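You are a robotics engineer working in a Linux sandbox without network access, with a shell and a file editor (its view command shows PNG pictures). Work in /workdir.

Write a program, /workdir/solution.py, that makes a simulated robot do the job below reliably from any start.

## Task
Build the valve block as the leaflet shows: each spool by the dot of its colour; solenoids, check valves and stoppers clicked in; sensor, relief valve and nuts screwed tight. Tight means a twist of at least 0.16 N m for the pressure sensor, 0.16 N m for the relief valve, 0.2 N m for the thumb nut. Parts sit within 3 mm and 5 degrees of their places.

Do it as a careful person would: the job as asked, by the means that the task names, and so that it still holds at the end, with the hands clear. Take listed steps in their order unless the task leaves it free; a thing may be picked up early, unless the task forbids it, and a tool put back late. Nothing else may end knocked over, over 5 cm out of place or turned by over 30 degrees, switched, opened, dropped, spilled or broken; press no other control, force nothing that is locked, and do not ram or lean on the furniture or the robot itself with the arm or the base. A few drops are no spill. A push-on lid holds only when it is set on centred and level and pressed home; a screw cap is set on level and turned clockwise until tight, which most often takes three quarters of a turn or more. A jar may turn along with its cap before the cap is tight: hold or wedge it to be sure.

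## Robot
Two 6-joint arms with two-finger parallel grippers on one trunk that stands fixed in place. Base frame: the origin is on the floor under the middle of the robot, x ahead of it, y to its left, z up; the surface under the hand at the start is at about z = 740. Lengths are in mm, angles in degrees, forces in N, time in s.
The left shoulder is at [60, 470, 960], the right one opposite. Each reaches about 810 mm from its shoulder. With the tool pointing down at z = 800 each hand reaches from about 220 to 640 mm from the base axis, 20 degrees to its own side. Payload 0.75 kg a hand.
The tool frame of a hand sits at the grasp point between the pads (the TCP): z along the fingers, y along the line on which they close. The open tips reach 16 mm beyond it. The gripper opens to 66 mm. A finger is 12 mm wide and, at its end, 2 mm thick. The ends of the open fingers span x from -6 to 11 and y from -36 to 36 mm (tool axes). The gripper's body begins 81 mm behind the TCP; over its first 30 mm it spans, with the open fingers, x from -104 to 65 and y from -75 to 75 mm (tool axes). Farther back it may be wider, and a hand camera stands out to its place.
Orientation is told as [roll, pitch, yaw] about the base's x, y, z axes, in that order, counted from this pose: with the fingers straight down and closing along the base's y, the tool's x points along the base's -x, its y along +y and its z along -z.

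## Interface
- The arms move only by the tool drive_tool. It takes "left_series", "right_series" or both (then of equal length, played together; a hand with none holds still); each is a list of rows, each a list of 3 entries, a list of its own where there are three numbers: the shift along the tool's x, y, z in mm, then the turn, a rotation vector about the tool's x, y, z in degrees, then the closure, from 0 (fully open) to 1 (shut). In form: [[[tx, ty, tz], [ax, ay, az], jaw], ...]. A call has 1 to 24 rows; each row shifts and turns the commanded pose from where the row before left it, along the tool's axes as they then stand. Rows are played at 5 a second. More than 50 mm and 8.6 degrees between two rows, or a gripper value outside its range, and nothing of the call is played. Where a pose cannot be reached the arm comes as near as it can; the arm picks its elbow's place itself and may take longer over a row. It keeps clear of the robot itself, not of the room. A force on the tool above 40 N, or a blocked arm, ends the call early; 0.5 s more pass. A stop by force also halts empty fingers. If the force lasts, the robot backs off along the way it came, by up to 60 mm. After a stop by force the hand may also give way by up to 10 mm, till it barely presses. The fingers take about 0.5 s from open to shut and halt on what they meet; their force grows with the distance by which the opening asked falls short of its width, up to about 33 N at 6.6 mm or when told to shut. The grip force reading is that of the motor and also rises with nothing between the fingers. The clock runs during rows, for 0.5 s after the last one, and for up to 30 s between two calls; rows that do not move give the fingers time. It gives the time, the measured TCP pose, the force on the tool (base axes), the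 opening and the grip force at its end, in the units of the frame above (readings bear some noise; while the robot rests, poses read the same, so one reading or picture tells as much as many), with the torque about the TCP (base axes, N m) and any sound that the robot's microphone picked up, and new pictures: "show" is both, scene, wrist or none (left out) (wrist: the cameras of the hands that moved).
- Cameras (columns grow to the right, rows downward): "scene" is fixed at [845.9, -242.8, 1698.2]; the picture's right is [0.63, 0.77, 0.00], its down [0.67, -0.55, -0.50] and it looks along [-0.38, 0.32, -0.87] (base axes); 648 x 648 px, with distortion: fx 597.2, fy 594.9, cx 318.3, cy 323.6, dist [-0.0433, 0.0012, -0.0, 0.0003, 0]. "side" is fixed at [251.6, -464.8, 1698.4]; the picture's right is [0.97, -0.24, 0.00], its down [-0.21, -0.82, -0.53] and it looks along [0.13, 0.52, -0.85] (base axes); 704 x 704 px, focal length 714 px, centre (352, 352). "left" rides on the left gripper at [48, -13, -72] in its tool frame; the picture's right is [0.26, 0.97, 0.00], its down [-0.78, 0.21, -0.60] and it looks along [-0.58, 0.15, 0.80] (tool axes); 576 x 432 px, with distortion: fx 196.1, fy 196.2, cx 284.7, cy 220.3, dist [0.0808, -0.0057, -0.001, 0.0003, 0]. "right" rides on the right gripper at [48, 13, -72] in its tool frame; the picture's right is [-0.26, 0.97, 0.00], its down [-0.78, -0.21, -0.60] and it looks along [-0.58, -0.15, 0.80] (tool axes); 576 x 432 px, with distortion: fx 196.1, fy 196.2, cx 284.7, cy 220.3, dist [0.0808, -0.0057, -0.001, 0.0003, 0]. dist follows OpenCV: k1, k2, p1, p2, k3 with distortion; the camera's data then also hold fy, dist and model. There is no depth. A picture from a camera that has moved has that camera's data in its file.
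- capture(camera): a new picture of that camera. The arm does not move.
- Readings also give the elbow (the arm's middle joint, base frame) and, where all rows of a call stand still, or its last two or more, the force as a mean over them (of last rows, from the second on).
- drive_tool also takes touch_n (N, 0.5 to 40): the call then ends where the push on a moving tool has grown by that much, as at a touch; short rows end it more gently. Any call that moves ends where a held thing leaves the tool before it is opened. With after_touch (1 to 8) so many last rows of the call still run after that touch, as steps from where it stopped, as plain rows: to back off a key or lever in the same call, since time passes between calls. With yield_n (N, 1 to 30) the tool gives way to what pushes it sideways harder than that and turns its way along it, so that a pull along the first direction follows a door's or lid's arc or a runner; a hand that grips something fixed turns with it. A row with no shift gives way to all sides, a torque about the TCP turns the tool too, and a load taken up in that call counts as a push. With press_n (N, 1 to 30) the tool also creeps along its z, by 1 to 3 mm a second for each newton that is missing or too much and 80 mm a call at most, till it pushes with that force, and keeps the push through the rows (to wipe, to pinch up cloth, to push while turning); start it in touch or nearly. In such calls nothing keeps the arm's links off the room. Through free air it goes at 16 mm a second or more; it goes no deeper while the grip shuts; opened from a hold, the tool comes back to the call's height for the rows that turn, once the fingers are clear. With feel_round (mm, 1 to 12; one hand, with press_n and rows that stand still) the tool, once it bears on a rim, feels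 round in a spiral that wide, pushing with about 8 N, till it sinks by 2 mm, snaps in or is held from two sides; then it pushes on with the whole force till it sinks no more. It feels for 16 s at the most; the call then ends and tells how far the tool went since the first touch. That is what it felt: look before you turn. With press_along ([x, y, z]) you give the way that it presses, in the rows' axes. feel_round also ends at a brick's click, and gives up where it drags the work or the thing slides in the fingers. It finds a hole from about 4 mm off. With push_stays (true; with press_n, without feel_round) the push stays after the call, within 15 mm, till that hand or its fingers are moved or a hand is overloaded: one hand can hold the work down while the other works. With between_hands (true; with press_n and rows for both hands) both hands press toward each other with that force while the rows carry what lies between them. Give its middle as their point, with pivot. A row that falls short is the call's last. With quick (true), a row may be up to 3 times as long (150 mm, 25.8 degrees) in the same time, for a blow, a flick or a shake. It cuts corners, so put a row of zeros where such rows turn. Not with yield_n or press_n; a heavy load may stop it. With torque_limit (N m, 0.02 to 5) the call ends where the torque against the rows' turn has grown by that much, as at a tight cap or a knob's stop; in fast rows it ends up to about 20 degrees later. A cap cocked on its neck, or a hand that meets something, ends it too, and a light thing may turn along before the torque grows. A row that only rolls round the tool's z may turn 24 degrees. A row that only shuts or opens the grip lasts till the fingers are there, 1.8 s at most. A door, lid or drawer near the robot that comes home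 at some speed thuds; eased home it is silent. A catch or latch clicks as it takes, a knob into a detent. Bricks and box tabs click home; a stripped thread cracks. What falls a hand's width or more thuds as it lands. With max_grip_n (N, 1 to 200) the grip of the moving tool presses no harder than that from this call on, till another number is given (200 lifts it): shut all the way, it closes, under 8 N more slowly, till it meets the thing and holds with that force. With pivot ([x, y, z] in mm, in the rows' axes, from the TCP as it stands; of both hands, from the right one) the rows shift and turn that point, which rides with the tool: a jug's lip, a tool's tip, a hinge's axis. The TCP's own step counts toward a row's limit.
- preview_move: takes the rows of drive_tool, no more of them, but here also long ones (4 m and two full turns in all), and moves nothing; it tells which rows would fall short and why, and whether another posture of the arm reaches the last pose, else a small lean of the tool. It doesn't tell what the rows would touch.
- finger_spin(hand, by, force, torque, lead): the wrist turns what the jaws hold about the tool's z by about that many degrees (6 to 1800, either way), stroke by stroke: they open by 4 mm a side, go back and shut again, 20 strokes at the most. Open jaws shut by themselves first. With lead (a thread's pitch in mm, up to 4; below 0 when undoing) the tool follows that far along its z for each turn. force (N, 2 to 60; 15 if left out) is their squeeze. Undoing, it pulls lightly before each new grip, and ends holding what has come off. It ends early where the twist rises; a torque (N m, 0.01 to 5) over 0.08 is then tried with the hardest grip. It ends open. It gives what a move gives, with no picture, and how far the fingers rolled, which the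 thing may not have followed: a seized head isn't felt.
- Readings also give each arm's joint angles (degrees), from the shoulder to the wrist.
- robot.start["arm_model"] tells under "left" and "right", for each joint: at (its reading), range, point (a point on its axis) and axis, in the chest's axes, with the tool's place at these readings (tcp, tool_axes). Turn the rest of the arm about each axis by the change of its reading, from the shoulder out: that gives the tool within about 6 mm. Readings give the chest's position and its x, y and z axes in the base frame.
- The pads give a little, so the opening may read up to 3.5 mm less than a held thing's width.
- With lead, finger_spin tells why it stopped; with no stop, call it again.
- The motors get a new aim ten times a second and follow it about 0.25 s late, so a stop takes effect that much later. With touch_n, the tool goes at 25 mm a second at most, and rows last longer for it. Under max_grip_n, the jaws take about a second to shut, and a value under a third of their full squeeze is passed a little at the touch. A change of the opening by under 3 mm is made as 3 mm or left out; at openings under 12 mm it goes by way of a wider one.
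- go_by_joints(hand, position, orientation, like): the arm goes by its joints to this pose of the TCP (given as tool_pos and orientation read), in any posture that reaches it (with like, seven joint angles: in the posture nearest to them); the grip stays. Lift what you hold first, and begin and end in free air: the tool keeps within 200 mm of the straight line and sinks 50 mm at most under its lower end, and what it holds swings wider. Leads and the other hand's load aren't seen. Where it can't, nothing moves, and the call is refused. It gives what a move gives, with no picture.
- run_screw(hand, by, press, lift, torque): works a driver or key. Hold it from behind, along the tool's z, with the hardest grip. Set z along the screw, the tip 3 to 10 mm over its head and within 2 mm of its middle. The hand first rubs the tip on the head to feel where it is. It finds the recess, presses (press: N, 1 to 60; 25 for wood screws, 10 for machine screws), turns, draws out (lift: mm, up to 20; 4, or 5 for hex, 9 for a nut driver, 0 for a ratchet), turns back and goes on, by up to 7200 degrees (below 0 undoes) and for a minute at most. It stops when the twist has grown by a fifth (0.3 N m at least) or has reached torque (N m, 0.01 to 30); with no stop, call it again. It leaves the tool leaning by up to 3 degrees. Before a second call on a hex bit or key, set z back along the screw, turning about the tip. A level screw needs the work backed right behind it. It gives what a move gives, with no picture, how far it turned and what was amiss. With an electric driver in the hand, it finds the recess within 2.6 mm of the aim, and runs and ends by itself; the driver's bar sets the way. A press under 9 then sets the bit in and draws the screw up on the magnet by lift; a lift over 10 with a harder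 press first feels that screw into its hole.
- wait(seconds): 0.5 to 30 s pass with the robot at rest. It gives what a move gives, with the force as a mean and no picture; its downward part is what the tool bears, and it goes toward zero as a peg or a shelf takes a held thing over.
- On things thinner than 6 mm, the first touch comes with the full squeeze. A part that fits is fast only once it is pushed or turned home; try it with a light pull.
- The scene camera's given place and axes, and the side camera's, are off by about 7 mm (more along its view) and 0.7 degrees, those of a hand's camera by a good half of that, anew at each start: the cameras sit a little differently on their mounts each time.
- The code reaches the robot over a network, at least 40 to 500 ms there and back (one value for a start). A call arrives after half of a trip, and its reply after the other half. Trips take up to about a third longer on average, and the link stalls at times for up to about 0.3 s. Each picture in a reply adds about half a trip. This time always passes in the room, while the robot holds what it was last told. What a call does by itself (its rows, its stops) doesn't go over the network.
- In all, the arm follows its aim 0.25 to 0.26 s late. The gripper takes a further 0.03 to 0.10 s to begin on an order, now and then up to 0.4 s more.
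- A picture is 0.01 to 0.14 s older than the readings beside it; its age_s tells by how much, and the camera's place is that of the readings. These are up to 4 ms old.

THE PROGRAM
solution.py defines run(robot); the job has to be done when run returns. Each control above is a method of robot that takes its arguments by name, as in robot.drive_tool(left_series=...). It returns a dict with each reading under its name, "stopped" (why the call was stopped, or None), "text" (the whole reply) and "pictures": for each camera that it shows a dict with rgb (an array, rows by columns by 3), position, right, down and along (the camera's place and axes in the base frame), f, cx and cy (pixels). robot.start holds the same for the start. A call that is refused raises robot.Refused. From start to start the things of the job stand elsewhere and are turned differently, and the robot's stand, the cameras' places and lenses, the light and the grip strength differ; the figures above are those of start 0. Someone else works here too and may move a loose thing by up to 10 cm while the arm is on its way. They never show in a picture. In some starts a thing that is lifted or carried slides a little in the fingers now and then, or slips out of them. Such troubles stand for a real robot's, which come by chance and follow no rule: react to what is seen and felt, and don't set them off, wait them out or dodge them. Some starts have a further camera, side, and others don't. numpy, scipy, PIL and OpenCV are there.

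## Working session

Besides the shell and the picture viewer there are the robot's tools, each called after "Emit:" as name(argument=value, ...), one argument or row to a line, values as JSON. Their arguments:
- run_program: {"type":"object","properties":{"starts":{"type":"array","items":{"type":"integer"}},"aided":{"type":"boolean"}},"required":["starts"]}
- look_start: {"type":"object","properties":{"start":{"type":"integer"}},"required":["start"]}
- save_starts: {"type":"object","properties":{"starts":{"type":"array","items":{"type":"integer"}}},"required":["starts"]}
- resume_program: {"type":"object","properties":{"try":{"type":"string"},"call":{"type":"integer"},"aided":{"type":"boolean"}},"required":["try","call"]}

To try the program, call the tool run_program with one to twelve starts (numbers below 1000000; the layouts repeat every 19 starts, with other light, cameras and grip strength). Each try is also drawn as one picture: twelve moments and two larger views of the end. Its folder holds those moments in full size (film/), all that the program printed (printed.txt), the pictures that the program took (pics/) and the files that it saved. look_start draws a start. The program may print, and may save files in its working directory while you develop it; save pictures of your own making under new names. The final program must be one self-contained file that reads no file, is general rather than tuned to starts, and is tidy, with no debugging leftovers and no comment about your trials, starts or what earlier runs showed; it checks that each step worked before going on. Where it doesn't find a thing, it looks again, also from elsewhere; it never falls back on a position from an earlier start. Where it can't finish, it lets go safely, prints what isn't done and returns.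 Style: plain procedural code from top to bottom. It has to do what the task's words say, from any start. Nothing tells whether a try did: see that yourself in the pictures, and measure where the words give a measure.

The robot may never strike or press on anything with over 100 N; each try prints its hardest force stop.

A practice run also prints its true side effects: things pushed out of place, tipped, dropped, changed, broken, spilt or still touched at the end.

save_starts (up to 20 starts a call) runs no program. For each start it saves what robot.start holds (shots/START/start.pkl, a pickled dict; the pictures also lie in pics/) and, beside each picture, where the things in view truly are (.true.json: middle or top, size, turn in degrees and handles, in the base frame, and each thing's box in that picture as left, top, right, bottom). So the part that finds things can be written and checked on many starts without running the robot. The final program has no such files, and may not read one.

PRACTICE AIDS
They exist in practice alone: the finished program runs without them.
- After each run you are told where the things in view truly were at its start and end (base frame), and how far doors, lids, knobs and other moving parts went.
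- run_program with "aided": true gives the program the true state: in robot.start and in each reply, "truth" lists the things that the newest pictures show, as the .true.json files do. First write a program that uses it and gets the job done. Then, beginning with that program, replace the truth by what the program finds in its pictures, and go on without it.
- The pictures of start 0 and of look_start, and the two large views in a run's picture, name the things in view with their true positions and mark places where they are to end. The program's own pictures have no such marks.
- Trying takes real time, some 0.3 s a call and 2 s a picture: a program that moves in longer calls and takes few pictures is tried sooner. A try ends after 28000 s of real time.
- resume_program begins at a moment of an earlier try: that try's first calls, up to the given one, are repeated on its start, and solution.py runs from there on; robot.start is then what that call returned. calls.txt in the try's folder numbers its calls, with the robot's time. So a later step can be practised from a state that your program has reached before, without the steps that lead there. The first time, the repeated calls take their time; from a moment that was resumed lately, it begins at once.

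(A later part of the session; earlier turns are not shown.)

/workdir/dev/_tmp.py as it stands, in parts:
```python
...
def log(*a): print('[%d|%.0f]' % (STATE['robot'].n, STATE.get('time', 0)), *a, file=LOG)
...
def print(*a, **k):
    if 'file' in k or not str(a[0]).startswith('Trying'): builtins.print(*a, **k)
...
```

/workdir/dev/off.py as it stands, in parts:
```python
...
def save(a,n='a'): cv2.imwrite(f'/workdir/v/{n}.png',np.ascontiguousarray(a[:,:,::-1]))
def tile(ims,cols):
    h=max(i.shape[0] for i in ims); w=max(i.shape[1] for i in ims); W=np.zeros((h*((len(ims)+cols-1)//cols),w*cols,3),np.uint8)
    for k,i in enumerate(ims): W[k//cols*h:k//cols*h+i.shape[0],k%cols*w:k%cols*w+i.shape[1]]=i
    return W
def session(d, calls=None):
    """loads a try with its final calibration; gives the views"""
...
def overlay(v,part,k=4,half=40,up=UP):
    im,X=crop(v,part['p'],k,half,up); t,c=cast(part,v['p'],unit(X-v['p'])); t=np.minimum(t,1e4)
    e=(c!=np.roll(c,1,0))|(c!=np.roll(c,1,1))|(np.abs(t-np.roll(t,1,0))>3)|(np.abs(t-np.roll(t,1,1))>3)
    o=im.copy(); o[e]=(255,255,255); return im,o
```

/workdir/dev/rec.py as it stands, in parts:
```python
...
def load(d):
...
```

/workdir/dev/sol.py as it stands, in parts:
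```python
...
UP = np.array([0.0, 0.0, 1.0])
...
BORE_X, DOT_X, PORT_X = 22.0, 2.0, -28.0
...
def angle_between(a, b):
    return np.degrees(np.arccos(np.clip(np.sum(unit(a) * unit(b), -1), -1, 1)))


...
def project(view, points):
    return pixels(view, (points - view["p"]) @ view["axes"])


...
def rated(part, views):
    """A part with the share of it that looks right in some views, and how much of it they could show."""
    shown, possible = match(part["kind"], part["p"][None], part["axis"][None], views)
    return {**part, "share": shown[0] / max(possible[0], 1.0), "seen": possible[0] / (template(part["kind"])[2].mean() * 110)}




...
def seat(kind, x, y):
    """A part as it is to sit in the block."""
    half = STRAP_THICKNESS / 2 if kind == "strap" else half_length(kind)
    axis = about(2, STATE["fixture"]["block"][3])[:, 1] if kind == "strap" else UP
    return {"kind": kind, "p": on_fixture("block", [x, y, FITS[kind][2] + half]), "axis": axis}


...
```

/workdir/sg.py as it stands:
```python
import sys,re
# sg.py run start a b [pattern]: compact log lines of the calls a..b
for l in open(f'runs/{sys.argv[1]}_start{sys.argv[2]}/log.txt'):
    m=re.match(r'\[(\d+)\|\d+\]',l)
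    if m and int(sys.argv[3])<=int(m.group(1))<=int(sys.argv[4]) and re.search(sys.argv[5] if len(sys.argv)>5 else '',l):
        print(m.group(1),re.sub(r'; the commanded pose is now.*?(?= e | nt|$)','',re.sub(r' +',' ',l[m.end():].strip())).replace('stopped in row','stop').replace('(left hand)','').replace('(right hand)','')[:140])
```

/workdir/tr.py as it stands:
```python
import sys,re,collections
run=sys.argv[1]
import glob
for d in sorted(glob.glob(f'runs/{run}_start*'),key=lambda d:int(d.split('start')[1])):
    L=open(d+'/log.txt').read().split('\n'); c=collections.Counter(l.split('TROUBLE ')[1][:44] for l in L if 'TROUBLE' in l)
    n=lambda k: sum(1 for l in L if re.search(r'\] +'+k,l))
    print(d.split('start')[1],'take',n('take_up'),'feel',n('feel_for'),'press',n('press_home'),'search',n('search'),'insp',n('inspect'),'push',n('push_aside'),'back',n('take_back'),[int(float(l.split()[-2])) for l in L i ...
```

Emit:
run_program(
  starts=[38,39,40,41,42,43,44,45,46,47,48,49],
  aided=true,
)

```text
start 38: the program ran to its end; ended at 1491 s after 616 calls; force stops 0; side effects: none; picture: runs/026_start38/film.png
truly, at the start (base frame, mm): red spool middle [460.0, 346.0, 768.0], turned -90.0 degrees; blue spool middle [609.0, 486.0, 764.0], turned -44.0 degrees; red spool middle [485.0, 253.0, 764.0], turned -166.0 degrees; blue spool middle [460.0, 404.0, 768.0], turned -90.0 degrees; oil strainer middle [553.0, 138.0, 763.0], turned -94.0 degrees; retaining strap middle [320.0, 100.0, 758.0], turned -90.0 degrees; shift solenoid middle [675.0, 340.0, 754.0], turned -20.0 degrees; shift solenoid middle [277.0, 328.0, 754.0], turned 5.0 degrees; shift solenoid middle [353.0, 258.0, 754.0], turned 97.0 degrees; shift solenoid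 middle [598.0, 97.0, 754.0], turned -82.0 degrees; check valve middle [363.0, -65.0, 748.0], turned -12.0 degrees; port stopper middle [543.0, 52.0, 751.0], turned -148.0 degrees; thumb nut middle [305.0, -83.0, 753.0], turned -144.0 degrees; check valve middle [357.0, -234.0, 748.0], turned -83.0 degrees; port stopper middle [344.0, -133.0, 751.0], turned -49.0 degrees; thumb nut middle [351.0, -300.0, 753.0], turned -10.0 degrees
truly, at the end (base frame, mm): red spool middle [467.0, 78.0, 784.0], turned -120.0 degrees; blue spool middle [467.0, 34.0, 784.0], turned -97.0 degrees; red spool middle [467.0, 166.0, 784.0], turned 135.0 degrees; blue spool middle [467.0, 122.0, 784.0], turned -120.0 degrees; oil strainer middle [417.0, 190.0, 784.0], turned -99.0 degrees; retaining strap middle [467.0, 100.0, 840.0], turned -90.0 degrees; shift solenoid middle [467.0, 122.0, 820.0], turned -137.0 degrees; shift solenoid middle [467.0, 166.0, 820.0], turned -112.0 degrees; shift solenoid middle [467.0, 34.0, 820.0], turned 67.0 degrees; shift solenoid middle [467.0, 78.0, 820.0], turned 89.0 degrees; check valve middle [417.0, 154.0, 793.0], turned -125.0 degrees; port stopper middle [417.0, 118.0, 798.0], turned -161.0 degrees; thumb nut middle [467.0, 4.0, 857.0], turned -178.0 degrees; check valve middle [417.0, 46.0, 794.0], turned 173.0 degrees; port stopper middle [417.0, 82.0, 798.0], turned 103.0 degrees; thumb nut middle [467.0, 196.0, 857.0], turned 0.0 degrees
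The valve block is built.

start 39: the program ran to its end; ended at 1572 s after 650 calls; force stops 0; side effects: none; picture: runs/026_start39/film.png
truly, at the start (base frame, mm): red spool middle [350.0, 332.0, 764.0], turned 164.0 degrees; blue spool middle [370.0, 419.0, 764.0], turned 121.0 degrees; red spool middle [368.0, 186.0, 764.0], turned -119.0 degrees; blue spool middle [353.0, 379.0, 764.0], turned 154.0 degrees; oil strainer middle [675.0, -265.0, 763.0], turned 76.0 degrees; retaining strap middle [370.0, 50.0, 758.0], turned -90.0 degrees; shift solenoid middle [476.0, 512.0, 754.0], turned -144.0 degrees; shift solenoid middle [600.0, 32.0, 754.0], turned -49.0 degrees; shift solenoid middle [628.0, 163.0, 754.0], turned 68.0 degrees; shift solenoid middle [691.0, 484.0, 754.0], turned 23.0 degrees; check valve middle [413.0, -194.0, 748.0], turned 9.0 degrees; port stopper middle [654.0, -91.0, 751.0], turned 47.0 degrees; thumb nut middle [412.0, -35.0, 753.0], turned 58.0 degrees; check valve middle [354.0, -219.0, 748.0], turned 99.0 degrees; port stopper middle [685.0, -328.0, 751.0], turned 32.0 degrees; thumb nut middle [556.0, -380.0, 753.0], turned 92.0 degrees
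truly, at the end (base frame, mm): red spool middle [517.0, 28.0, 784.0], turned -12.0 degrees; blue spool middle [517.0, 72.0, 784.0], turned -135.0 degrees; red spool middle [517.0, 116.0, 784.0], turned -163.0 degrees; blue spool middle [517.0, -16.0, 784.0], turned -103.0 degrees; oil strainer middle [467.0, 140.0, 784.0], turned 135.0 degrees; retaining strap middle [517.0, 50.0, 840.0], turned -90.0 degrees; shift solenoid middle [517.0, 72.0, 820.0], turned -165.0 degrees; shift solenoid middle [517.0, -16.0, 820.0], turned 133.0 degrees; shift solenoid middle [517.0, 28.0, 820.0], turned 124.0 degrees; shift solenoid middle [517.0, 116.0, 820.0], turned 28.0 degrees; check valve middle [467.0, -4.0, 793.0], turned 155.0 degrees; port stopper middle [467.0, 68.0, 798.0], turned -170.0 degrees; thumb nut middle [517.0, 146.0, 857.0], turned 124.0 degrees; check valve middle [467.0, 104.0, 794.0], turned -119.0 degrees; port stopper middle [467.0, 32.0, 798.0], turned 82.0 degrees; thumb nut middle [517.0, -46.0, 857.0], turned 110.0 degrees
The valve block is built.

start 40: the program ran to its end; ended at 1573 s after 593 calls; force stops 0; side effects: none; picture: runs/026_start40/film.png
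truly, at the start (base frame, mm): red spool middle [377.0, 124.0, 764.0], turned -147.0 degrees; blue spool middle [346.0, 316.0, 764.0], turned -95.0 degrees; red spool middle [362.0, 9.0, 764.0], turned -95.0 degrees; blue spool middle [277.0, 120.0, 764.0], turned 116.0 degrees; oil strainer middle [277.0, -314.0, 763.0], turned 135.0 degrees; retaining strap middle [320.0, -100.0, 758.0], turned -90.0 degrees; shift solenoid middle [540.0, 329.0, 754.0], turned 47.0 degrees; shift solenoid middle [329.0, 134.0, 754.0], turned 102.0 degrees; shift solenoid middle [598.0, -138.0, 754.0], turned 9.0 degrees; shift solenoid middle [556.0, -43.0, 754.0], turned -116.0 degrees; check valve middle [371.0, -250.0, 748.0], turned -98.0 degrees; port stopper middle [319.0, -362.0, 751.0], turned 158.0 degrees; thumb nut middle [489.0, -444.0, 769.0], turned 170.0 degrees; check valve middle [304.0, -245.0, 748.0], turned 11.0 degrees; port stopper middle [362.0, -425.0, 751.0], turned 135.0 degrees; thumb nut middle [519.0, -496.0, 769.0], turned 130.0 degrees
truly, at the end (base frame, mm): red spool middle [467.0, -34.0, 784.0], turned -165.0 degrees; blue spool middle [467.0, -166.0, 784.0], turned 112.0 degrees; red spool middle [467.0, -122.0, 784.0], turned -117.0 degrees; blue spool middle [467.0, -78.0, 784.0], turned 96.0 degrees; oil strainer middle [417.0, -10.0, 784.0], turned -105.0 degrees; retaining strap middle [467.0, -100.0, 840.0], turned -90.0 degrees; shift solenoid middle [467.0, -78.0, 820.0], turned -118.0 degrees; shift solenoid middle [467.0, -34.0, 820.0], turned 97.0 degrees; shift solenoid middle [467.0, -122.0, 820.0], turned -80.0 degrees; shift solenoid middle [467.0, -166.0, 820.0], turned -70.0 degrees; check valve middle [417.0, -46.0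, 793.0], turned -95.0 degrees; port stopper middle [417.0, -118.0, 798.0], turned 151.0 degrees; thumb nut middle [467.0, -4.0, 857.0], turned -162.0 degrees; check valve middle [417.0, -154.0, 793.0], turned 87.0 degrees; port stopper middle [417.0, -82.0, 798.0], turned 127.0 degrees; thumb nut middle [467.0, -196.0, 857.0], turned 150.0 degrees
The valve block is built.

start 41: the program ran to its end; ended at 1533 s after 622 calls; force stops 0; side effects: none; picture: runs/026_start41/film.png
truly, at the start (base frame, mm): red spool middle [356.0, 313.0, 764.0], turned -63.0 degrees; blue spool middle [485.0, 544.0, 764.0], turned -15.0 degrees; red spool middle [304.0, 273.0, 764.0], turned 112.0 degrees; blue spool middle [429.0, 545.0, 764.0], turned -6.0 degrees; oil strainer middle [612.0, 283.0, 763.0], turned 47.0 degrees; retaining strap middle [370.0, 150.0, 758.0], turned -90.0 degrees; shift solenoid middle [441.0, 631.0, 754.0], turned 91.0 degrees; shift solenoid middle [633.0, 129.0, 754.0], turned -51.0 degrees; shift solenoid middle [427.0, 315.0, 757.0], turned 104.0 degrees; shift solenoid middle [450.0, 456.0, 754.0], turned 140.0 degrees; check valve middle [462.0, -16.0, 748.0], turned 104.0 degrees; port stopper middle [578.0, 32.0, 751.0], turned -22.0 degrees; thumb nut middle [444.0, -57.0, 753.0], turned -19.0 degrees; check valve middle [375.0, -122.0, 748.0], turned -54.0 degrees; port stopper middle [634.0, 25.0, 751.0], turned -88.0 degrees; thumb nut middle [555.0, -210.0, 769.0], turned -164.0 degrees
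truly, at the end (base frame, mm): red spool middle [517.0, 216.0, 784.0], turned -86.0 degrees; blue spool middle [517.0, 84.0, 784.0], turned -75.0 degrees; red spool middle [517.0, 128.0, 784.0], turned 114.0 degrees; blue spool middle [517.0, 172.0, 784.0], turned -51.0 degrees; oil strainer middle [467.0, 240.0, 784.0], turned 32.0 degrees; retaining strap middle [518.0, 150.0, 840.0], turned -90.0 degrees; shift solenoid middle [517.0, 216.0, 820.0], turned 33.0 degrees; shift solenoid middle [517.0, 84.0, 820.0], turned 101.0 degrees; shift solenoid middle [517.0, 128.0, 820.0], turned -149.0 degrees; shift solenoid middle [517.0, 172.0, 820.0], turned 60.0 degrees; check valve middle [467.0, 96.0, 794.0], turned 98.0 degrees; port stopper middle [467.0, 132.0, 798.0], turned -31.0 degrees; thumb nut middle [517.0, 54.0, 857.0], turned -15.0 degrees; check valve middle [467.0, 204.0, 793.0], turned -130.0 degrees; port stopper middle [467.0, 168.0, 798.0], turned 48.0 degrees; thumb nut middle [517.0, 246.0, 857.0], turned -119.0 degrees
The valve block is built.

start 42: the program ran to its end; ended at 1508 s after 553 calls; force stops 0; side effects: none; picture: runs/026_start42/film.png
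truly, at the start (base frame, mm): red spool middle [272.0, 103.0, 764.0], turned -126.0 degrees; blue spool middle [424.0, 271.0, 764.0], turned 86.0 degrees; red spool middle [346.0, 5.0, 764.0], turned -130.0 degrees; blue spool middle [203.0, 75.0, 764.0], turned -33.0 degrees; oil strainer middle [559.0, -85.0, 763.0], turned -75.0 degrees; retaining strap middle [270.0, -150.0, 758.0], turned -90.0 degrees; shift solenoid middle [293.0, 239.0, 754.0], turned -166.0 degrees; shift solenoid middle [523.0, 78.0, 754.0], turned -124.0 degrees; shift solenoid middle [533.0, 165.0, 754.0], turned 161.0 degrees; shift solenoid middle [519.0, -33.0, 754.0], turned -70.0 degrees; check valve middle [369.0, -412.0, 748.0], turned 75.0 degrees; port stopper middle [641.0, -456.0, 751.0], turned -108.0 degrees; thumb nut middle [504.0, -291.0, 753.0], turned -134.0 degrees; check valve middle [374.0, -476.0, 748.0], turned 86.0 degrees; port stopper middle [292.0, -391.0, 751.0], turned -116.0 degrees; thumb nut middle [428.0, -491.0, 769.0], turned -41.0 degrees
truly, at the end (base frame, mm): red spool middle [417.0, -84.0, 784.0], turned -142.0 degrees; blue spool middle [417.0, -216.0, 784.0], turned 80.0 degrees; red spool middle [417.0, -172.0, 784.0], turned -151.0 degrees; blue spool middle [417.0, -128.0, 784.0], turned 27.0 degrees; oil strainer middle [367.0, -60.0, 784.0], turned -52.0 degrees; retaining strap middle [417.0, -150.0, 840.0], turned -90.0 degrees; shift solenoid middle [417.0, -172.0, 820.0], turned 141.0 degrees; shift solenoid middle [417.0, -216.0, 820.0], turned -80.0 degrees; shift solenoid middle [417.0, -84.0, 820.0], turned 90.0 degrees; shift solenoid middle [417.0, -128.0, 820.0], turned 53.0 degrees; check valve middle [367.0, -96.0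, 793.0], turned -95.0 degrees; port stopper middle [367.0, -168.0, 798.0], turned -61.0 degrees; thumb nut middle [417.0, -54.0, 857.0], turned -132.0 degrees; check valve middle [367.0, -204.0, 793.0], turned 103.0 degrees; port stopper middle [367.0, -132.0, 798.0], turned -120.0 degrees; thumb nut middle [417.0, -246.0, 857.0], turned -31.0 degrees
The valve block is built.

start 43: the program ran to its end; ended at 1519 s after 619 calls; force stops 0; side effects: none; picture: runs/026_start43/film.png
truly, at the start (base frame, mm): red spool middle [270.0, 344.0, 764.0], turned -62.0 degrees; blue spool middle [340.0, 469.0, 764.0], turned -165.0 degrees; red spool middle [365.0, 359.0, 764.0], turned -120.0 degrees; blue spool middle [382.0, 409.0, 764.0], turned 107.0 degrees; oil strainer middle [624.0, 175.0, 763.0], turned 9.0 degrees; retaining strap middle [320.0, 200.0, 758.0], turned -90.0 degrees; shift solenoid middle [622.0, 457.0, 754.0], turned -51.0 degrees; shift solenoid middle [566.0, 178.0, 754.0], turned -59.0 degrees; shift solenoid middle [565.0, 286.0, 754.0], turned -17.0 degrees; shift solenoid middle [276.0, 443.0, 754.0], turned 121.0 degrees; check valve middle [421.0, 32.0, 748.0], turned -112.0 degrees; port stopper middle [617.0, -66.0, 751.0], turned 166.0 degrees; thumb nut middle [469.0, -192.0, 769.0], turned -158.0 degrees; check valve middle [519.0, -50.0, 759.0], turned 80.0 degrees; port stopper middle [261.0, 132.0, 751.0], turned -178.0 degrees; thumb nut middle [478.0, -248.0, 753.0], turned 114.0 degrees
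truly, at the end (base frame, mm): red spool middle [467.0, 178.0, 784.0], turned -70.0 degrees; blue spool middle [467.0, 222.0, 784.0], turned 165.0 degrees; red spool middle [467.0, 266.0, 784.0], turned 172.0 degrees; blue spool middle [467.0, 134.0, 784.0], turned 33.0 degrees; oil strainer middle [417.0, 290.0, 784.0], turned 41.0 degrees; retaining strap middle [467.0, 200.0, 840.0], turned -90.0 degrees; shift solenoid middle [467.0, 178.0, 820.0], turned -103.0 degrees; shift solenoid middle [467.0, 134.0, 820.0], turned 94.0 degrees; shift solenoid middle [467.0, 222.0, 820.0], turned -132.0 degrees; shift solenoid middle [467.0, 266.0, 820.0], turned -128.0 degrees; check valve middle [417.0, 146.0, 794.0], turned 78.0 degrees; port stopper middle [417.0, 218.0, 798.0], turned -120.0 degrees; thumb nut middle [467.0, 296.0, 857.0], turned -116.0 degrees; check valve middle [417.0, 254.0, 793.0], turned -176.0 degrees; port stopper middle [417.0, 182.0, 798.0], turned -132.0 degrees; thumb nut middle [467.0, 104.0, 857.0], turned 4.0 degrees
The valve block is built.

start 44: the program ran to its end; ended at 1682 s after 641 calls; force stops 0; side effects: none; picture: runs/026_start44/film.png
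truly, at the start (base frame, mm): red spool middle [353.0, 356.0, 764.0], turned -17.0 degrees; blue spool middle [372.0, 556.0, 764.0], turned -135.0 degrees; red spool middle [388.0, 295.0, 764.0], turned -86.0 degrees; blue spool middle [361.0, 409.0, 764.0], turned 171.0 degrees; oil strainer middle [590.0, -241.0, 763.0], turned 7.0 degrees; retaining strap middle [320.0, 100.0, 758.0], turned -90.0 degrees; shift solenoid middle [367.0, 231.0, 754.0], turned 88.0 degrees; shift solenoid middle [581.0, 361.0, 754.0], turned -48.0 degrees; shift solenoid middle [584.0, 302.0, 754.0], turned -31.0 degrees; shift solenoid middle [314.0, 284.0, 754.0], turned 77.0 degrees; check valve middle [458.0, -130.0, 759.0], turned -90.0 degrees; port stopper middle [338.0, -223.0, 751.0], turned -70.0 degrees; thumb nut middle [396.0, -126.0, 753.0], turned -20.0 degrees; check valve middle [416.0, -214.0, 748.0], turned -135.0 degrees; port stopper middle [703.0, -274.0, 751.0], turned -106.0 degrees; thumb nut middle [555.0, -338.0, 753.0], turned 18.0 degrees
truly, at the end (base frame, mm): blue spool middle [467.0, 122.0, 784.0], turned 173.0 degrees; red spool middle [467.0, 166.0, 784.0], turned -108.0 degrees; blue spool middle [467.0, 34.0, 784.0], turned -68.0 degrees; oil strainer middle [417.0, 190.0, 784.0], turned 103.0 degrees; retaining strap middle [467.0, 100.0, 840.0], turned -90.0 degrees; shift solenoid middle [467.0, 34.0, 820.0], turned 111.0 degrees; shift solenoid middle [467.0, 122.0, 820.0], turned 135.0 degrees; shift solenoid middle [467.0, 166.0, 820.0], turned 35.0 degrees; shift solenoid middle [467.0, 78.0, 820.0], turned -150.0 degrees; check valve middle [417.0, 154.0, 793.0], turned -168.0 degrees; port stopper middle [417.0, 82.0, 798.0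], turned 77.0 degrees; thumb nut middle [467.0, 4.0, 857.0], turned -75.0 degrees; check valve middle [417.0, 46.0, 793.0], turned 143.0 degrees; port stopper middle [417.0, 118.0, 798.0], turned 93.0 degrees; thumb nut middle [467.0, 196.0, 857.0], turned -34.0 degrees; pressure sensor middle [417.0, 190.0, 815.0], turned -131.0 degrees
The valve block is built.

start 45: the program ran to its end; ended at 1795 s after 726 calls; force stops 6, the hardest at 40 N; side effects: none; picture: runs/026_start45/film.png
truly, at the start (base frame, mm): red spool middle [394.0, 100.0, 764.0], turned -50.0 degrees; blue spool middle [368.0, 393.0, 764.0], turned 112.0 degrees; red spool middle [336.0, 183.0, 764.0], turned 121.0 degrees; blue spool middle [437.0, 148.0, 764.0], turned -3.0 degrees; oil strainer middle [398.0, -191.0, 763.0], turned 37.0 degrees; retaining strap middle [370.0, -50.0, 758.0], turned -90.0 degrees; shift solenoid middle [334.0, 103.0, 754.0], turned 151.0 degrees; shift solenoid middle [611.0, -12.0, 754.0], turned -48.0 degrees; shift solenoid middle [619.0, -160.0, 754.0], turned -137.0 degrees; shift solenoid middle [625.0, 370.0, 754.0], turned 86.0 degrees; check valve middle [306.0, -176.0, 748.0], turned 150.0 degrees; port stopper middle [671.0, -258.0, 751.0], turned -118.0 degrees; thumb nut middle [467.0, -337.0, 753.0], turned -24.0 degrees; check valve middle [378.0, -304.0, 748.0], turned -79.0 degrees; port stopper middle [546.0, -200.0, 755.0], turned 142.0 degrees; thumb nut middle [592.0, -438.0, 769.0], turned 104.0 degrees
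truly, at the end (base frame, mm): red spool middle [517.0, -72.0, 784.0], turned -70.0 degrees; red spool middle [517.0, 16.0, 784.0], turned 102.0 degrees; blue spool middle [517.0, -116.0, 784.0], turned -99.0 degrees; oil strainer middle [467.0, 40.0, 784.0], turned 79.0 degrees; retaining strap middle [517.0, -50.0, 840.0], turned -90.0 degrees; shift solenoid middle [517.0, -28.0, 820.0], turned 84.0 degrees; shift solenoid middle [517.0, -116.0, 820.0], turned 126.0 degrees; shift solenoid middle [517.0, -72.0, 820.0], turned -174.0 degrees; shift solenoid middle [517.0, 16.0, 820.0], turned 102.0 degrees; check valve middle [467.0, -104.0, 793.0], turned 140.0 degrees; port stopper middle [467.0, -68.0, 798.0], turned -99.0 degrees; thumb nut middle [517.0, -146.0, 857.0], turned -1.0 degrees; check valve middle [467.0, 4.0, 793.0], turned -111.0 degrees; port stopper middle [467.0, -32.0, 798.0], turned 96.0 degrees; thumb nut middle [517.0, 46.0, 857.0], turned -166.0 degrees; pressure sensor middle [467.0, 40.0, 815.0], turned -175.0 degrees
The valve block is built.

start 46: the program ran to its end; ended at 1519 s after 678 calls; force stops 0; side effects: none; picture: runs/026_start46/film.png
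truly, at the start (base frame, mm): red spool middle [291.0, 252.0, 764.0], turned 92.0 degrees; blue spool middle [455.0, 529.0, 764.0], turned 20.0 degrees; red spool middle [390.0, 274.0, 764.0], turned 11.0 degrees; blue spool middle [320.0, 383.0, 764.0], turned -161.0 degrees; oil strainer middle [406.0, -305.0, 763.0], turned -53.0 degrees; retaining strap middle [319.0, 100.0, 758.0], turned -88.0 degrees; shift solenoid middle [564.0, 85.0, 754.0], turned 29.0 degrees; shift solenoid middle [368.0, 521.0, 754.0], turned 87.0 degrees; shift solenoid middle [343.0, 214.0, 754.0], turned -172.0 degrees; shift solenoid middle [338.0, 300.0, 754.0], turned 107.0 degrees; check valve middle [371.0, -37.0, 748.0], turned 63.0 degrees; port stopper middle [347.0, -260.0, 751.0], turned 9.0 degrees; thumb nut middle [477.0, -198.0, 769.0], turned 129.0 degrees; check valve middle [293.0, -189.0, 748.0], turned 53.0 degrees; port stopper middle [559.0, -215.0, 751.0], turned 140.0 degrees; thumb nut middle [546.0, -38.0, 753.0], turned -112.0 degrees
truly, at the end (base frame, mm): red spool middle [467.0, 166.0, 784.0], turned 48.0 degrees; blue spool middle [467.0, 122.0, 784.0], turned -26.0 degrees; red spool middle [467.0, 78.0, 784.0], turned -11.0 degrees; blue spool middle [467.0, 34.0, 784.0], turned -50.0 degrees; oil strainer middle [417.0, 190.0, 784.0], turned 114.0 degrees; retaining strap middle [467.0, 100.0, 840.0], turned -90.0 degrees; shift solenoid middle [467.0, 166.0, 820.0], turned 101.0 degrees; shift solenoid middle [467.0, 78.0, 820.0], turned 60.0 degrees; shift solenoid middle [467.0, 34.0, 820.0], turned -65.0 degrees; shift solenoid middle [467.0, 122.0, 820.0], turned 82.0 degrees; check valve middle [417.0, 154.0, 794.0], turned -131.0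 degrees; port stopper middle [417.0, 82.0, 798.0], turned 157.0 degrees; thumb nut middle [467.0, 4.0, 857.0], turned 72.0 degrees; check valve middle [417.0, 46.0, 793.0], turned -168.0 degrees; port stopper middle [417.0, 118.0, 798.0], turned -156.0 degrees; thumb nut middle [467.0, 196.0, 857.0], turned -110.0 degrees
The valve block is built.

start 47: the program ran to its end; ended at 1576 s after 614 calls; force stops 0; side effects: none; picture: runs/026_start47/film.png
truly, at the start (base frame, mm): red spool middle [381.0, 208.0, 764.0], turned 73.0 degrees; blue spool middle [392.0, 436.0, 764.0], turned -103.0 degrees; red spool middle [510.0, 238.0, 768.0], turned -90.0 degrees; blue spool middle [453.0, 342.0, 764.0], turned 123.0 degrees; oil strainer middle [324.0, -359.0, 763.0], turned 111.0 degrees; retaining strap middle [370.0, 50.0, 758.0], turned -90.0 degrees; shift solenoid middle [328.0, 440.0, 754.0], turned -133.0 degrees; shift solenoid middle [615.0, 256.0, 754.0], turned -2.0 degrees; shift solenoid middle [450.0, 210.0, 757.0], turned -165.0 degrees; shift solenoid middle [741.0, 422.0, 754.0], turned 35.0 degrees; check valve middle [467.0, -194.0, 748.0], turned -122.0 degrees; port stopper middle [422.0, -202.0, 751.0], turned 151.0 degrees; thumb nut middle [533.0, -183.0, 769.0], turned -46.0 degrees; check valve middle [508.0, -228.0, 759.0], turned -90.0 degrees; port stopper middle [368.0, -92.0, 751.0], turned 162.0 degrees; thumb nut middle [372.0, -180.0, 753.0], turned 172.0 degrees
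truly, at the end (base frame, mm): red spool middle [517.0, 116.0, 784.0], turned 20.0 degrees; blue spool middle [517.0, -16.0, 784.0], turned 16.0 degrees; red spool middle [517.0, 28.0, 784.0], turned -102.0 degrees; blue spool middle [517.0, 72.0, 784.0], turned 101.0 degrees; oil strainer middle [467.0, 140.0, 784.0], turned -27.0 degrees; retaining strap middle [517.0, 50.0, 840.0], turned -90.0 degrees; shift solenoid middle [517.0, 72.0, 820.0], turned -166.0 degrees; shift solenoid middle [517.0, 28.0, 820.0], turned -143.0 degrees; shift solenoid middle [517.0, 116.0, 820.0], turned -172.0 degrees; shift solenoid middle [517.0, -16.0, 820.0], turned 124.0 degrees; check valve middle [467.0, -4.0, 793.0], turned 101.0 degrees; port stopper middle [467.0, 32.0, 798.0], turned 22.0 degrees; thumb nut middle [517.0, -46.0, 857.0], turned -53.0 degrees; check valve middle [467.0, 104.0, 793.0], turned -162.0 degrees; port stopper middle [467.0, 68.0, 798.0], turned 172.0 degrees; thumb nut middle [517.0, 146.0, 857.0], turned -87.0 degrees
The valve block is built.

start 48: the program ran to its end; ended at 1802 s after 707 calls; force stops 1, the hardest at 41 N; side effects: none; picture: runs/026_start48/film.png
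truly, at the start (base frame, mm): red spool middle [341.0, 62.0, 764.0], turned -148.0 degrees; blue spool middle [373.0, 256.0, 764.0], turned -48.0 degrees; red spool middle [267.0, -10.0, 764.0], turned -67.0 degrees; blue spool middle [521.0, 231.0, 764.0], turned 88.0 degrees; oil strainer middle [348.0, -210.0, 759.0], turned 89.0 degrees; retaining strap middle [320.0, -200.0, 758.0], turned -90.0 degrees; shift solenoid middle [708.0, 148.0, 754.0], turned -29.0 degrees; shift solenoid middle [598.0, -131.0, 754.0], turned 100.0 degrees; shift solenoid middle [559.0, -239.0, 754.0], turned 18.0 degrees; shift solenoid middle [611.0, 136.0, 754.0], turned 161.0 degrees; check valve middle [402.0, -356.0, 748.0], turned -40.0 degrees; port stopper middle [382.0, -532.0, 751.0], turned -44.0 degrees; thumb nut middle [574.0, -322.0, 753.0], turned 31.0 degrees; check valve middle [458.0, -478.0, 759.0], turned -90.0 degrees; port stopper middle [343.0, -408.0, 751.0], turned 29.0 degrees; thumb nut middle [313.0, -358.0, 753.0], turned 30.0 degrees
truly, at the end (base frame, mm): red spool middle [467.0, -134.0, 784.0], turned -156.0 degrees; blue spool middle [467.0, -178.0, 784.0], turned -101.0 degrees; red spool middle [467.0, -222.0, 784.0], turned -105.0 degrees; blue spool middle [467.0, -266.0, 784.0], turned -71.0 degrees; oil strainer middle [417.0, -110.0, 784.0], turned -177.0 degrees; retaining strap middle [467.0, -200.0, 840.0], turned -90.0 degrees; shift solenoid middle [467.0, -222.0, 820.0], turned -79.0 degrees; shift solenoid middle [467.0, -178.0, 820.0], turned -36.0 degrees; shift solenoid middle [467.0, -266.0, 820.0], turned 100.0 degrees; shift solenoid middle [467.0, -134.0, 820.0], turned 98.0 degrees; check valve middle [417.0,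 -146.0, 793.0], turned -103.0 degrees; port stopper middle [417.0, -182.0, 798.0], turned -7.0 degrees; thumb nut middle [467.0, -104.0, 857.0], turned 41.0 degrees; check valve middle [417.0, -254.0, 793.0], turned 38.0 degrees; port stopper middle [417.0, -218.0, 798.0], turned 22.0 degrees; thumb nut middle [467.0, -296.0, 857.0], turned 11.0 degrees
The valve block is built.

start 49: the program ran to its end; ended at 1581 s after 690 calls; force stops 0; side effects: none; picture: runs/026_start49/film.png
truly, at the start (base frame, mm): red spool middle [355.0, 233.0, 764.0], turned 95.0 degrees; blue spool middle [460.0, 462.0, 768.0], turned -90.0 degrees; red spool middle [469.0, 242.0, 760.0], turned 72.0 degrees; blue spool middle [414.0, 472.0, 764.0], turned 36.0 degrees; oil strainer middle [635.0, 148.0, 763.0], turned 77.0 degrees; retaining strap middle [320.0, 100.0, 758.0], turned -90.0 degrees; shift solenoid middle [469.0, 588.0, 754.0], turned -18.0 degrees; shift solenoid middle [294.0, 282.0, 754.0], turned -9.0 degrees; shift solenoid middle [571.0, 155.0, 754.0], turned 97.0 degrees; shift solenoid middle [292.0, 364.0, 754.0], turned 102.0 degrees; check valve middle [354.0, -107.0, 748.0], turned 115.0 degrees; port stopper middle [624.0, -95.0, 751.0], turned -15.0 degrees; thumb nut middle [418.0, -345.0, 753.0], turned 163.0 degrees; check valve middle [303.0, -159.0, 748.0], turned 73.0 degrees; port stopper middle [400.0, -120.0, 751.0], turned -164.0 degrees; thumb nut middle [605.0, -260.0, 753.0], turned 168.0 degrees
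truly, at the end (base frame, mm): red spool middle [467.0, 78.0, 784.0], turned 77.0 degrees; blue spool middle [467.0, 34.0, 784.0], turned -143.0 degrees; red spool middle [467.0, 166.0, 784.0], turned -144.0 degrees; blue spool middle [467.0, 122.0, 784.0], turned -3.0 degrees; oil strainer middle [417.0, 190.0, 784.0], turned -177.0 degrees; retaining strap middle [467.0, 100.0, 840.0], turned -90.0 degrees; shift solenoid middle [467.0, 122.0, 820.0], turned -102.0 degrees; shift solenoid middle [467.0, 78.0, 820.0], turned 61.0 degrees; shift solenoid middle [467.0, 34.0, 820.0], turned 120.0 degrees; shift solenoid middle [467.0, 166.0, 820.0], turned 88.0 degrees; check valve middle [417.0, 154.0, 793.0], turned -137.0 degrees; port stopper middle [417.0, 118.0, 798.0], turned 170.0 degrees; thumb nut middle [467.0, 196.0, 857.0], turned 66.0 degrees; check valve middle [417.0, 46.0, 793.0], turned 177.0 degrees; port stopper middle [417.0, 82.0, 798.0], turned 167.0 degrees; thumb nut middle [467.0, 4.0, 857.0], turned 167.0 degrees
The valve block is built.
```

```bash
cd /workdir; python3 tr.py 026 | cut -c1-250; cat > chk.py <<'E'
"""checks the last true pose of each part seen in an aided run"""
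import sys,glob; sys.path.insert(0,'dev')
from rec import load
import numpy as np
Z={'red spool':784,'blue spool':784,'oil strainer':784,'shift solenoid':820,'retaining strap':840,'thumb nut':857,'pressure sensor':815,'relief valve':803,'check valve':793.5,'port stopper':798}
for d in sorted(glob.glob('runs/%s_start*'%sys.argv[1]),key=lambda d:int(d.split('start')[1])):
    L=load(d); last={}
    for e in L:
        for t in e['rep'].get('truth') or []:
            if t['name'] in ('pressure sensor','relief valve'): last[t['name']]=(e['n'],t['centre'],t['tilt'])
    print(d[5:],len(L),last)
E
python3 chk.py 026
```

```text
38 take 23 feel 0 press 1 search 0 insp 0 push 0 back 0 [2287, 2190, 1087, 1087] {}
39 take 23 feel 0 press 1 search 1 insp 0 push 0 back 0 [2265, 2190, 1102, 1087] {'the check valve slipped in the fingers': 1, 'the stopper did not go in': 1}
40 take 21 feel 0 press 0 search 0 insp 0 push 0 back 0 [2182, 2370, 1087, 1087] {}
41 take 24 feel 1 press 3 search 1 insp 0 push 0 back 0 [2227, 2182, 1080, 630] {'the arm was stopped on its way: stopped in r': 1}
42 take 22 feel 1 press 2 search 0 insp 0 push 0 back 0 [2197, 2190, 1080, 1095] {}
43 take 26 feel 0 press 1 search 0 insp 0 push 0 back 0 [2190, 2182, 1080, 1095] {'the fingers did not get down beside the chec': 1}
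44 take 20 feel 1 press 2 search 1 insp 0 push 0 back 0 [2257, 2205, 1102, 1080] {'the stopper slipped in the fingers': 1}
45 take 25 feel 1 press 3 search 3 insp 2 push 1 back 0 [2205, 2257, 1080, 1110] {'the solenoid did not come up': 3, 'the arm was stopped on its way: stopped in r': 2}
46 take 24 feel 1 press 2 search 1 insp 0 push 0 back 0 [2332, 2190, 1080, 1080] {'the relief valve slipped in the fingers': 1}
47 take 22 feel 0 press 2 search 0 insp 0 push 0 back 0 [2182, 2190, 1080, 1087] {}
48 take 29 feel 1 press 2 search 1 insp 1 push 0 back 1 [2190, 2190, 1080, 1087] {'the blue spool is not in its seat': 1}
49 take 22 feel 0 press 2 search 0 insp 0 push 0 back 0 [2385, 2205, 1087, 1087] {'the red spool did not go in': 1, 'the solenoid did not go in': 1, 'the stopper did not go in': 1}
026_start38 617 {}
026_start39 651 {}
026_start40 594 {}
026_start41 623 {}
026_start42 554 {}
026_start43 620 {}
026_start44 642 {}
026_start45 727 {}
026_start46 679 {}
026_start47 615 {}
026_start48 708 {}
026_start49 691 {}
```

View /workdir/runs/026_start45/film.png

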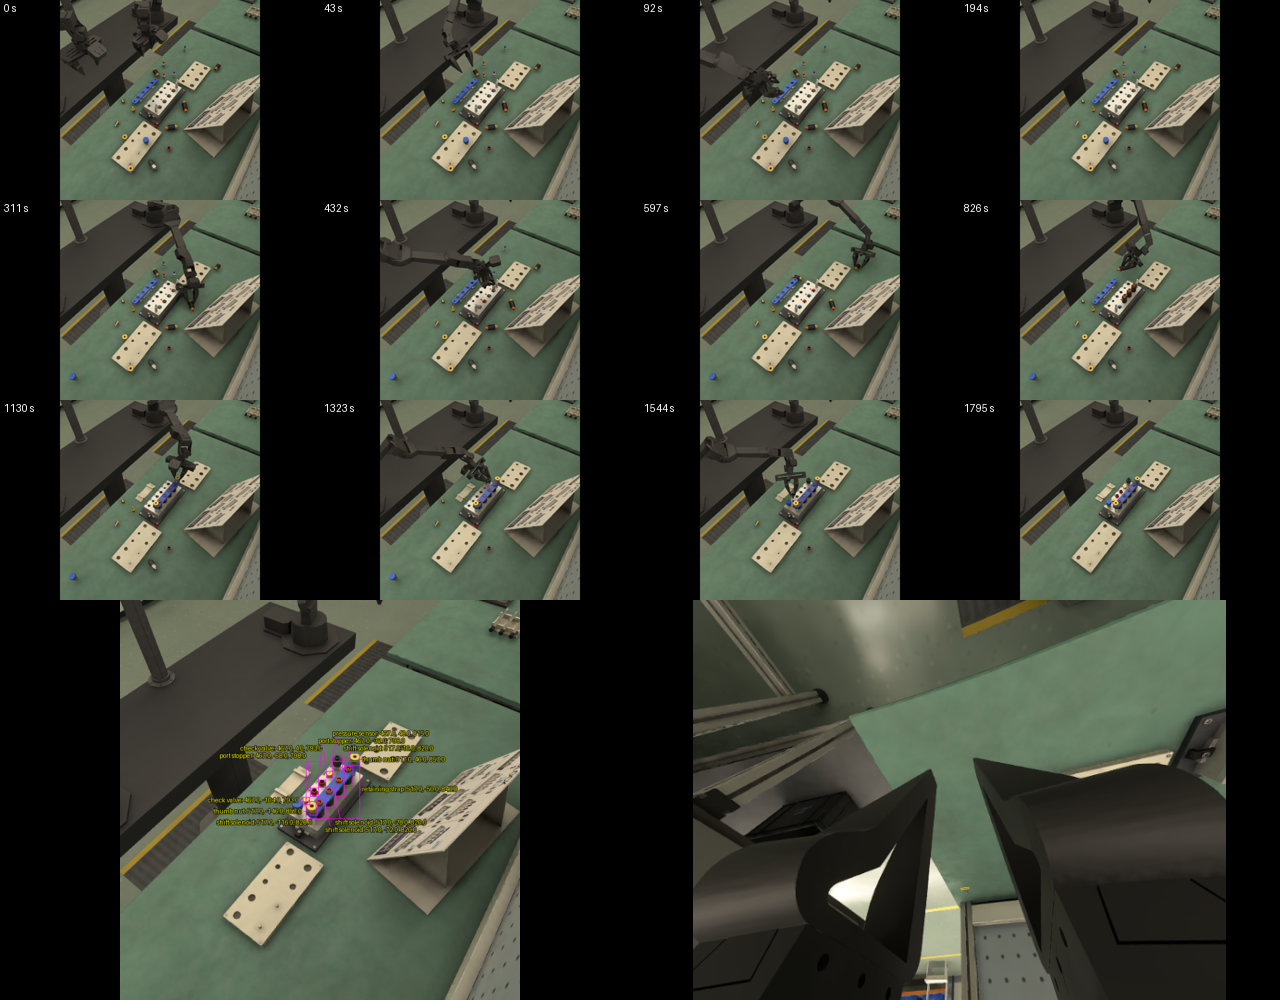

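```bash
cd /workdir && n=$(grep -n "put_in .*relief" runs/026_start41/log.txt | tail -1 | sed 's/.*\[\([0-9]*\)|.*/\1/'); python3 sg.py 026 41 $((n-8)) $((n+32)) | cut -c1-130 | head -60
```

```text
474 . l 7 -30.3,92.0,76.8 m -2.0,1.6,-3.3 F 0,-1,-2 T0.03 w31.6 PIC nt
474 SEATED <sensor 472,246,816 t0 y0 sh-0.04 sn0.24>
474 TURNED sensor 1080.0 True
474 = do_step True
474 do_step [<relief valve 474,66,806 t0 y0>]
474 best_move [<relief valve 579,-93,775 t0 y0 sh0.67>] [<relief valve 474,66,806 t0 y0>]
474 = best_move <right relief valve 579,-93,775 b-30 cost 0/2 -> seat 474,66,806>
474 look_before <right relief valve 579,-93,775 b-30 cost 0/2 -> seat 474,66,806>
475 . r 0 -203.6,-714.9,223.6 m -2.6,1.7,0.8 F 2,0,-0 T-0.01 w34.0
476 . l 9 -199.2,400.3,223.3 m 1.7,-3.0,0.4 F 1,0,0 T0.01 w31.6
477 . r 17 33.4,-227.2,42.8 m -4.0,6.6,-1.6 F -4,-4,0 T0.02 w66.0 PIC
478 . r 13 79.3,-251.4,52.4 m 1.6,-1.5,1.2 F 4,3,-0 T-0.06 w66.0 PIC
478 review [2] <relief valve 579,-93,775 t0 y0 sh0.67>
478 measure <relief valve 579,-94,775 t0 y0 sh0.66 sn1.10> 2 nt
478 = look_before True
478 take_up <right relief valve 579,-94,775 b-30 cost 0/2 -> seat 474,66,806>
479 . r 6 77.8,-249.3,23.1 m -0.4,0.9,0.0 F 1,-0,1 T-0.03 w46.0
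480 . r 5 77.8,-248.9,6.6 m -0.4,1.3,0.5 F 0,1,1 T-0.07 w46.0
481 . r 3 78.0,-248.7,6.7 m -0.1,1.5,0.6 F -1,0,5 T0.04 w25.6
482 . r 6 76.1,-248.7,49.4 m -1.8,-0.2,-2.2 F 1,0,-2 T0.05 w25.6 nt
482 put_in right <relief valve 474,66,806 t0 y0> -0.8,0.6,0.0
483 . r 10 -29.1,-86.7,83.0 m -2.5,3.2,-0.5 F -2,-2,-0 T0.01 w25.6 PIC nt
483 lead_in right relief valve 474.3,66.7,854.7
483 find_hole right relief valve 474.3,66.7,854.7
484 . r 6 -28.4,-88.5,61.2 m -1.8,1.4,-1.3 F 1,0,-0 T-0.05 w25.6 nt
485 . r 7 -25.7,-91.5,61.2 m 1.0,-1.6,-1.3 F 1,-1,0 T-0.01 w25.6 nt
486 . r 7 -26.8,-89.6,63.2 m -0.1,0.3,0.7 F 2,1,-1 T0.02 w25.6 nt
487 . r 4 -26.4,-89.1,52.1 m 0.2,0.9,0.6 F 1,0,1 T0.01 w25.6 nt
487 = find_hole 474.3,66.7,854.7
488 . r 3 -26.8,-90.1,42.9 m -0.2,-0.1,1.4 F -1,-0,2 T0.01 w25.6 nt
488 = lead_in True
489 . r 1 -27.1,-90.2,42.6 m -0.2,-0.2,-0.3 F 1,2,-1 T0.00 w25.6 nt
490 . r 2 -26.1,-89.4,43.1 m 0.7,0.7,0.2 F 2,2,1 T0.00 w34.4 nt
491 . r 7 -26.5,-89.1,89.0 m -0.5,0.4,0.9 F 0,0,-2 T-0.04 w34.4 PIC nt
491 SEATED <relief valve 474,66,811 t0 y0 sh0.59 sn1.02>
491 screw_tight <relief valve 474,66,811 t0 y0>
491 turning_grasp <relief valve 474,66,811 t0 y0>
491 = turning_grasp [3]
492 . r 19 -199.5,-716.0,222.8 m 1.4,0.7,0.0 F 2,-0,2 T-0.09 w34.4
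493 . l 15 -31.5,-92.0,87.8 m -4.6,-1.7,2.3 F -4,4,-0 T-0.04 w34.4 nt
494 . l 6 -26.8,-90.9,60.9 m 0.1,-0.6,0.4 F 1,-0,0 T-0.04 w34.4 nt
495 . l 5 -27.4,-91.1,42.4 m -0.4,-0.8,1.9 F -0,0,1 T0.00 w34.4 nt
496 . l 1 -28.1,-90.5,37.4 m -1.1,-0.1,-1.2 F -2,1,1 T0.01 w34.4 nt
497 . l 5 -27.6,-89.9,36.7 m -0.4,0.2,-1.9 F 3,-2,-4 T0.04 w25.6 nt
498 . l 6 -26.7,-90.6,39.2 m 0.4,-0.5,0.6 F 1,-2,-1 T-0.03 w34.4 nt
499 . l 5 -27.1,-90.6,38.8 m 0.1,-0.4,0.2 F -1,1,-0 T0.02 w25.6 nt
500 . l 6 -26.9,-90.9,39.3 m 0.2,-0.7,0.6 F 1,-1,-1 T0.02 w34.4 nt
501 . l 5 -27.2,-90.3,38.8 m -0.3,0.1,0.2 F 0,-1,1 T0.03 w25.6 nt
502 . l 6 -26.3,-91.0,40.3 m 0.5,-0.6,1.7 F 1,0,-0 T-0.02 w34.4 nt
503 . l 5 -27.0,-90.5,39.7 m -0.1,-0.1,1.0 F 0,-1,-0 T0.08 w25.6 nt
504 . l 6 -26.9,-90.5,36.9 m 0.0,-0.1,-1.7 F 3,-3,-0 T-0.03 w34.4 nt
505 . l 5 -27.3,-90.6,36.3 m -0.4,-0.1,-1.8 F 3,-3,0 T0.06 w25.6 nt
506 . l 6 -26.8,-90.5,36.8 m 0.1,-0.1,-1.4 F 3,-3,-0 T-0.02 w34.4 nt
507 . l 5 -27.0,-90.4,35.4 m 0.0,-0.1,-2.0 F -3,3,1 T0.39 w25.6 nt
508 . l 6 -27.0,-90.4,35.7 m -0.0,-0.1,-1.7 F 1,-1,1 T-0.06 w34.8 nt
509 . l 14 -27.1,-90.5,35.5 m -0.2,-0.2,-1.5 F 2,-2,1 T0.35 w25.6 nt
510 . l 2 -27.1,-90.0,35.2 m -0.2,0.4,-1.8 F 3,-2,1 T0.12 w34.4 nt
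511 . l 7 -26.9,-88.6,78.9 m -0.0,1.1,-1.3 F -0,1,-2 T0.00 w34.8 PIC nt
511 SEATED <relief valve 474,66,808 t0 y0 sh0.56 sn0.91>
511 TURNED relief valve 630.0 True
```

```bash
cd /workdir && cat dev/off.py; grep -n "def rated" -A22 src/40_parts.py src/55_looking.py | cut -c1-190; grep -h "TURNED relief\|TURNED sensor" runs/02[1-6]_start*/log.txt | awk '{print $(NF-1)}' | sort -n | uniq -c | tr '\n' ';'
```

```text
import os; os.environ['OPENBLAS_NUM_THREADS']='1'
import sys,pickle,time,json,glob; sys.path.insert(0,'/workdir/dev')
from sol import *; import sol
from rec import load, rgb
np.set_printoptions(precision=2,suppress=True,linewidth=170)
class Fake:
    def __init__(s,st): s.start=st
def shot(s):
    d=pickle.load(open(f'/workdir/shots/{s}/start.pkl','rb')); begin(Fake(d)); return d
def truth(s):
    seen={}
    for f in glob.glob(f'/workdir/shots/{s}/pics/*.true.json'):
        for t in json.load(open(f))['things']: seen[(t['name'],tuple(t['centre']))]=t
    return list(seen.values())
def pic(p): return dict(p,rgb=rgb(p))
def save(a,n='a'): cv2.imwrite(f'/workdir/v/{n}.png',np.ascontiguousarray(a[:,:,::-1]))
def tile(ims,cols):
    h=max(i.shape[0] for i in ims); w=max(i.shape[1] for i in ims); W=np.zeros((h*((len(ims)+cols-1)//cols),w*cols,3),np.uint8)
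    for k,i in enumerate(ims): W[k//cols*h:k//cols*h+i.shape[0],k%cols*w:k%cols*w+i.shape[1]]=i
    return W
def session(d, calls=None):
    """loads a try with its final calibration; gives the views"""
    L=load(d); A,S=pickle.load(open(d+'/cal.pkl','rb')); STATE.clear(); ARM.update(A); STATE.update(S)
    for k in [k for k in STATE if isinstance(k,tuple)]: del STATE[k]
    for a in ARM.values(): a['calibrated']=True; a['barred']=[]
    V=[]
    for e in L:
        take_readings(e['rep'])
        if calls is not None and e['n'] not in calls: continue
        for c,p in e['rep']['pictures'].items():
            v=make_view(pic(p),c); v['n']=e['n']; v['note']=e['note']; v['truth']=e['rep'].get('truth'); V.append(v)
    return V,L
NAMES={'shift solenoid':'solenoid','oil strainer':'strainer','port stopper':'stopper','thumb nut':'nut','pressure sensor':'sensor','retaining strap':'strap'}
def truth_parts(L):
    seen={}
    for e in L:
        for t in e['rep'].get('truth') or []: seen[(t['name'],tuple(t['centre']))]=t
    return list(seen.values())
def to_mine(T):
    """truth entries in the calibrated frame"""
    B=STATE['fixture']['block']; B0=np.array([round((B[0]-45)/50)*50+45,round(B[1]/50)*50,797.])
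    return [dict(t,kind=NAMES.get(t['name'],t['name']),p=on_fixture('block',np.array(t['centre'])-B0)) for t in T]
def crop(v,tg,k=3,half=40,up=UP):
    d=unit(tg-v['p']); r=unit(np.cross(d,up+[1e-3,0,0])); u=np.cross(r,d)
    g=np.arange(-half,half,1/k); X=tg+g[None,:,None]*r-g[:,None,None]*u
    return cv2.remap(v['rgb'],project(v,X).astype(np.float32),None,cv2.INTER_CUBIC),X
def overlay(v,part,k=4,half=40,up=UP):
    im,X=crop(v,part['p'],k,half,up); t,c=cast(part,v['p'],unit(X-v['p'])); t=np.minimum(t,1e4)
    e=(c!=np.roll(c,1,0))|(c!=np.roll(c,1,1))|(np.abs(t-np.roll(t,1,0))>3)|(np.abs(t-np.roll(t,1,1))>3)
    o=im.copy(); o[e]=(255,255,255); return im,o
src/40_parts.py:412:def rated(part, views):
src/40_parts.py-413-    """A part with the share of it that looks right in some views, and how much of it they could show."""
src/40_parts.py-414-    shown, possible = match(part["kind"], part["p"][None], part["axis"][None], views)
src/40_parts.py-415-    return {**part, "share": shown[0] / max(possible[0], 1.0), "seen": possible[0] / (template(part["kind"])[2].mean() * 110)}
src/40_parts.py-416-
src/40_parts.py-417-
     23 0.0;      1 630.0;      1 1065.0;      4 1072.5;     23 1080.0;     38 1087.5;      4 1095.0;      4 1102.5;      1 1110.0;
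```

```bash
cd /workdir && cat > t71.py <<'E'
import sys,re; sys.path.insert(0,'dev')
from off import *
ims=[]
for d in sys.argv[1:]:
    T=open(d+'/log.txt').read()
    ns=[int(m) for m in re.findall(r'\[(\d+)\|\d+\] +SEATED <relief',T)]
    later=[int(m) for m in re.findall(r'\[(\d+)\|\d+\] +\. .*PIC',T) if int(m)>ns[-1]]
    V,L=session(d,ns+later); s=seat('relief valve',PORT_X,-90)
    def good(v): return np.linalg.norm(v['p']-s['p'])<200 and 20<project(v,s['p'][None])[0][0]<556 and 20<project(v,s['p'][None])[0][1]<330
    W=[v for v in V if v['n'] in ns]+sorted([v for v in V if v['n'] not in ns and good(v)],key=lambda v:-angle_between(v['p']-s['p'],UP))[:3]
    for v in (W+W)[:5]:
        ims.append(overlay(v,s,3,42)[1]); zs=np.arange(-3,8,1.)
        print(d[-7:],v['n'],'%.0f deg'%angle_between(v['p']-s['p'],UP),zs[np.argmax([rated({**s,'p':s['p']+UP*z},[v])['share'] for z in zs])],end=' | ')
    print()
save(tile(ims,5))
E
python3 t71.py runs/026_start41 runs/026_start39 runs/026_start47
```

```text
Traceback (most recent call last):
  File "/workdir/t71.py", line 13, in <module>
    print(d[-7:],v['n'],'%.0f deg'%angle_between(v['p']-s['p'],UP),zs[np.argmax([rated({**s,'p':s['p']+UP*z},[v])['share'] for z in zs])],end=' | ')
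                                                                                 ~~~~~^^^^^^^^^^^^^^^^^^^^^^^^^^^
  File "/workdir/dev/sol.py", line 1424, in rated
    shown, possible = match(part["kind"], part["p"][None], part["axis"][None], views)
                      ~~~~~^^^^^^^^^^^^^^^^^^^^^^^^^^^^^^^^^^^^^^^^^^^^^^^^^^^^^^^^^^
  File "/workdir/dev/sol.py", line 1194, in match
    value = evidence(view).take(colours[row] * view["free"].size + index)
                                               ~~~~^^^^^^^^
KeyError: 'free'
```

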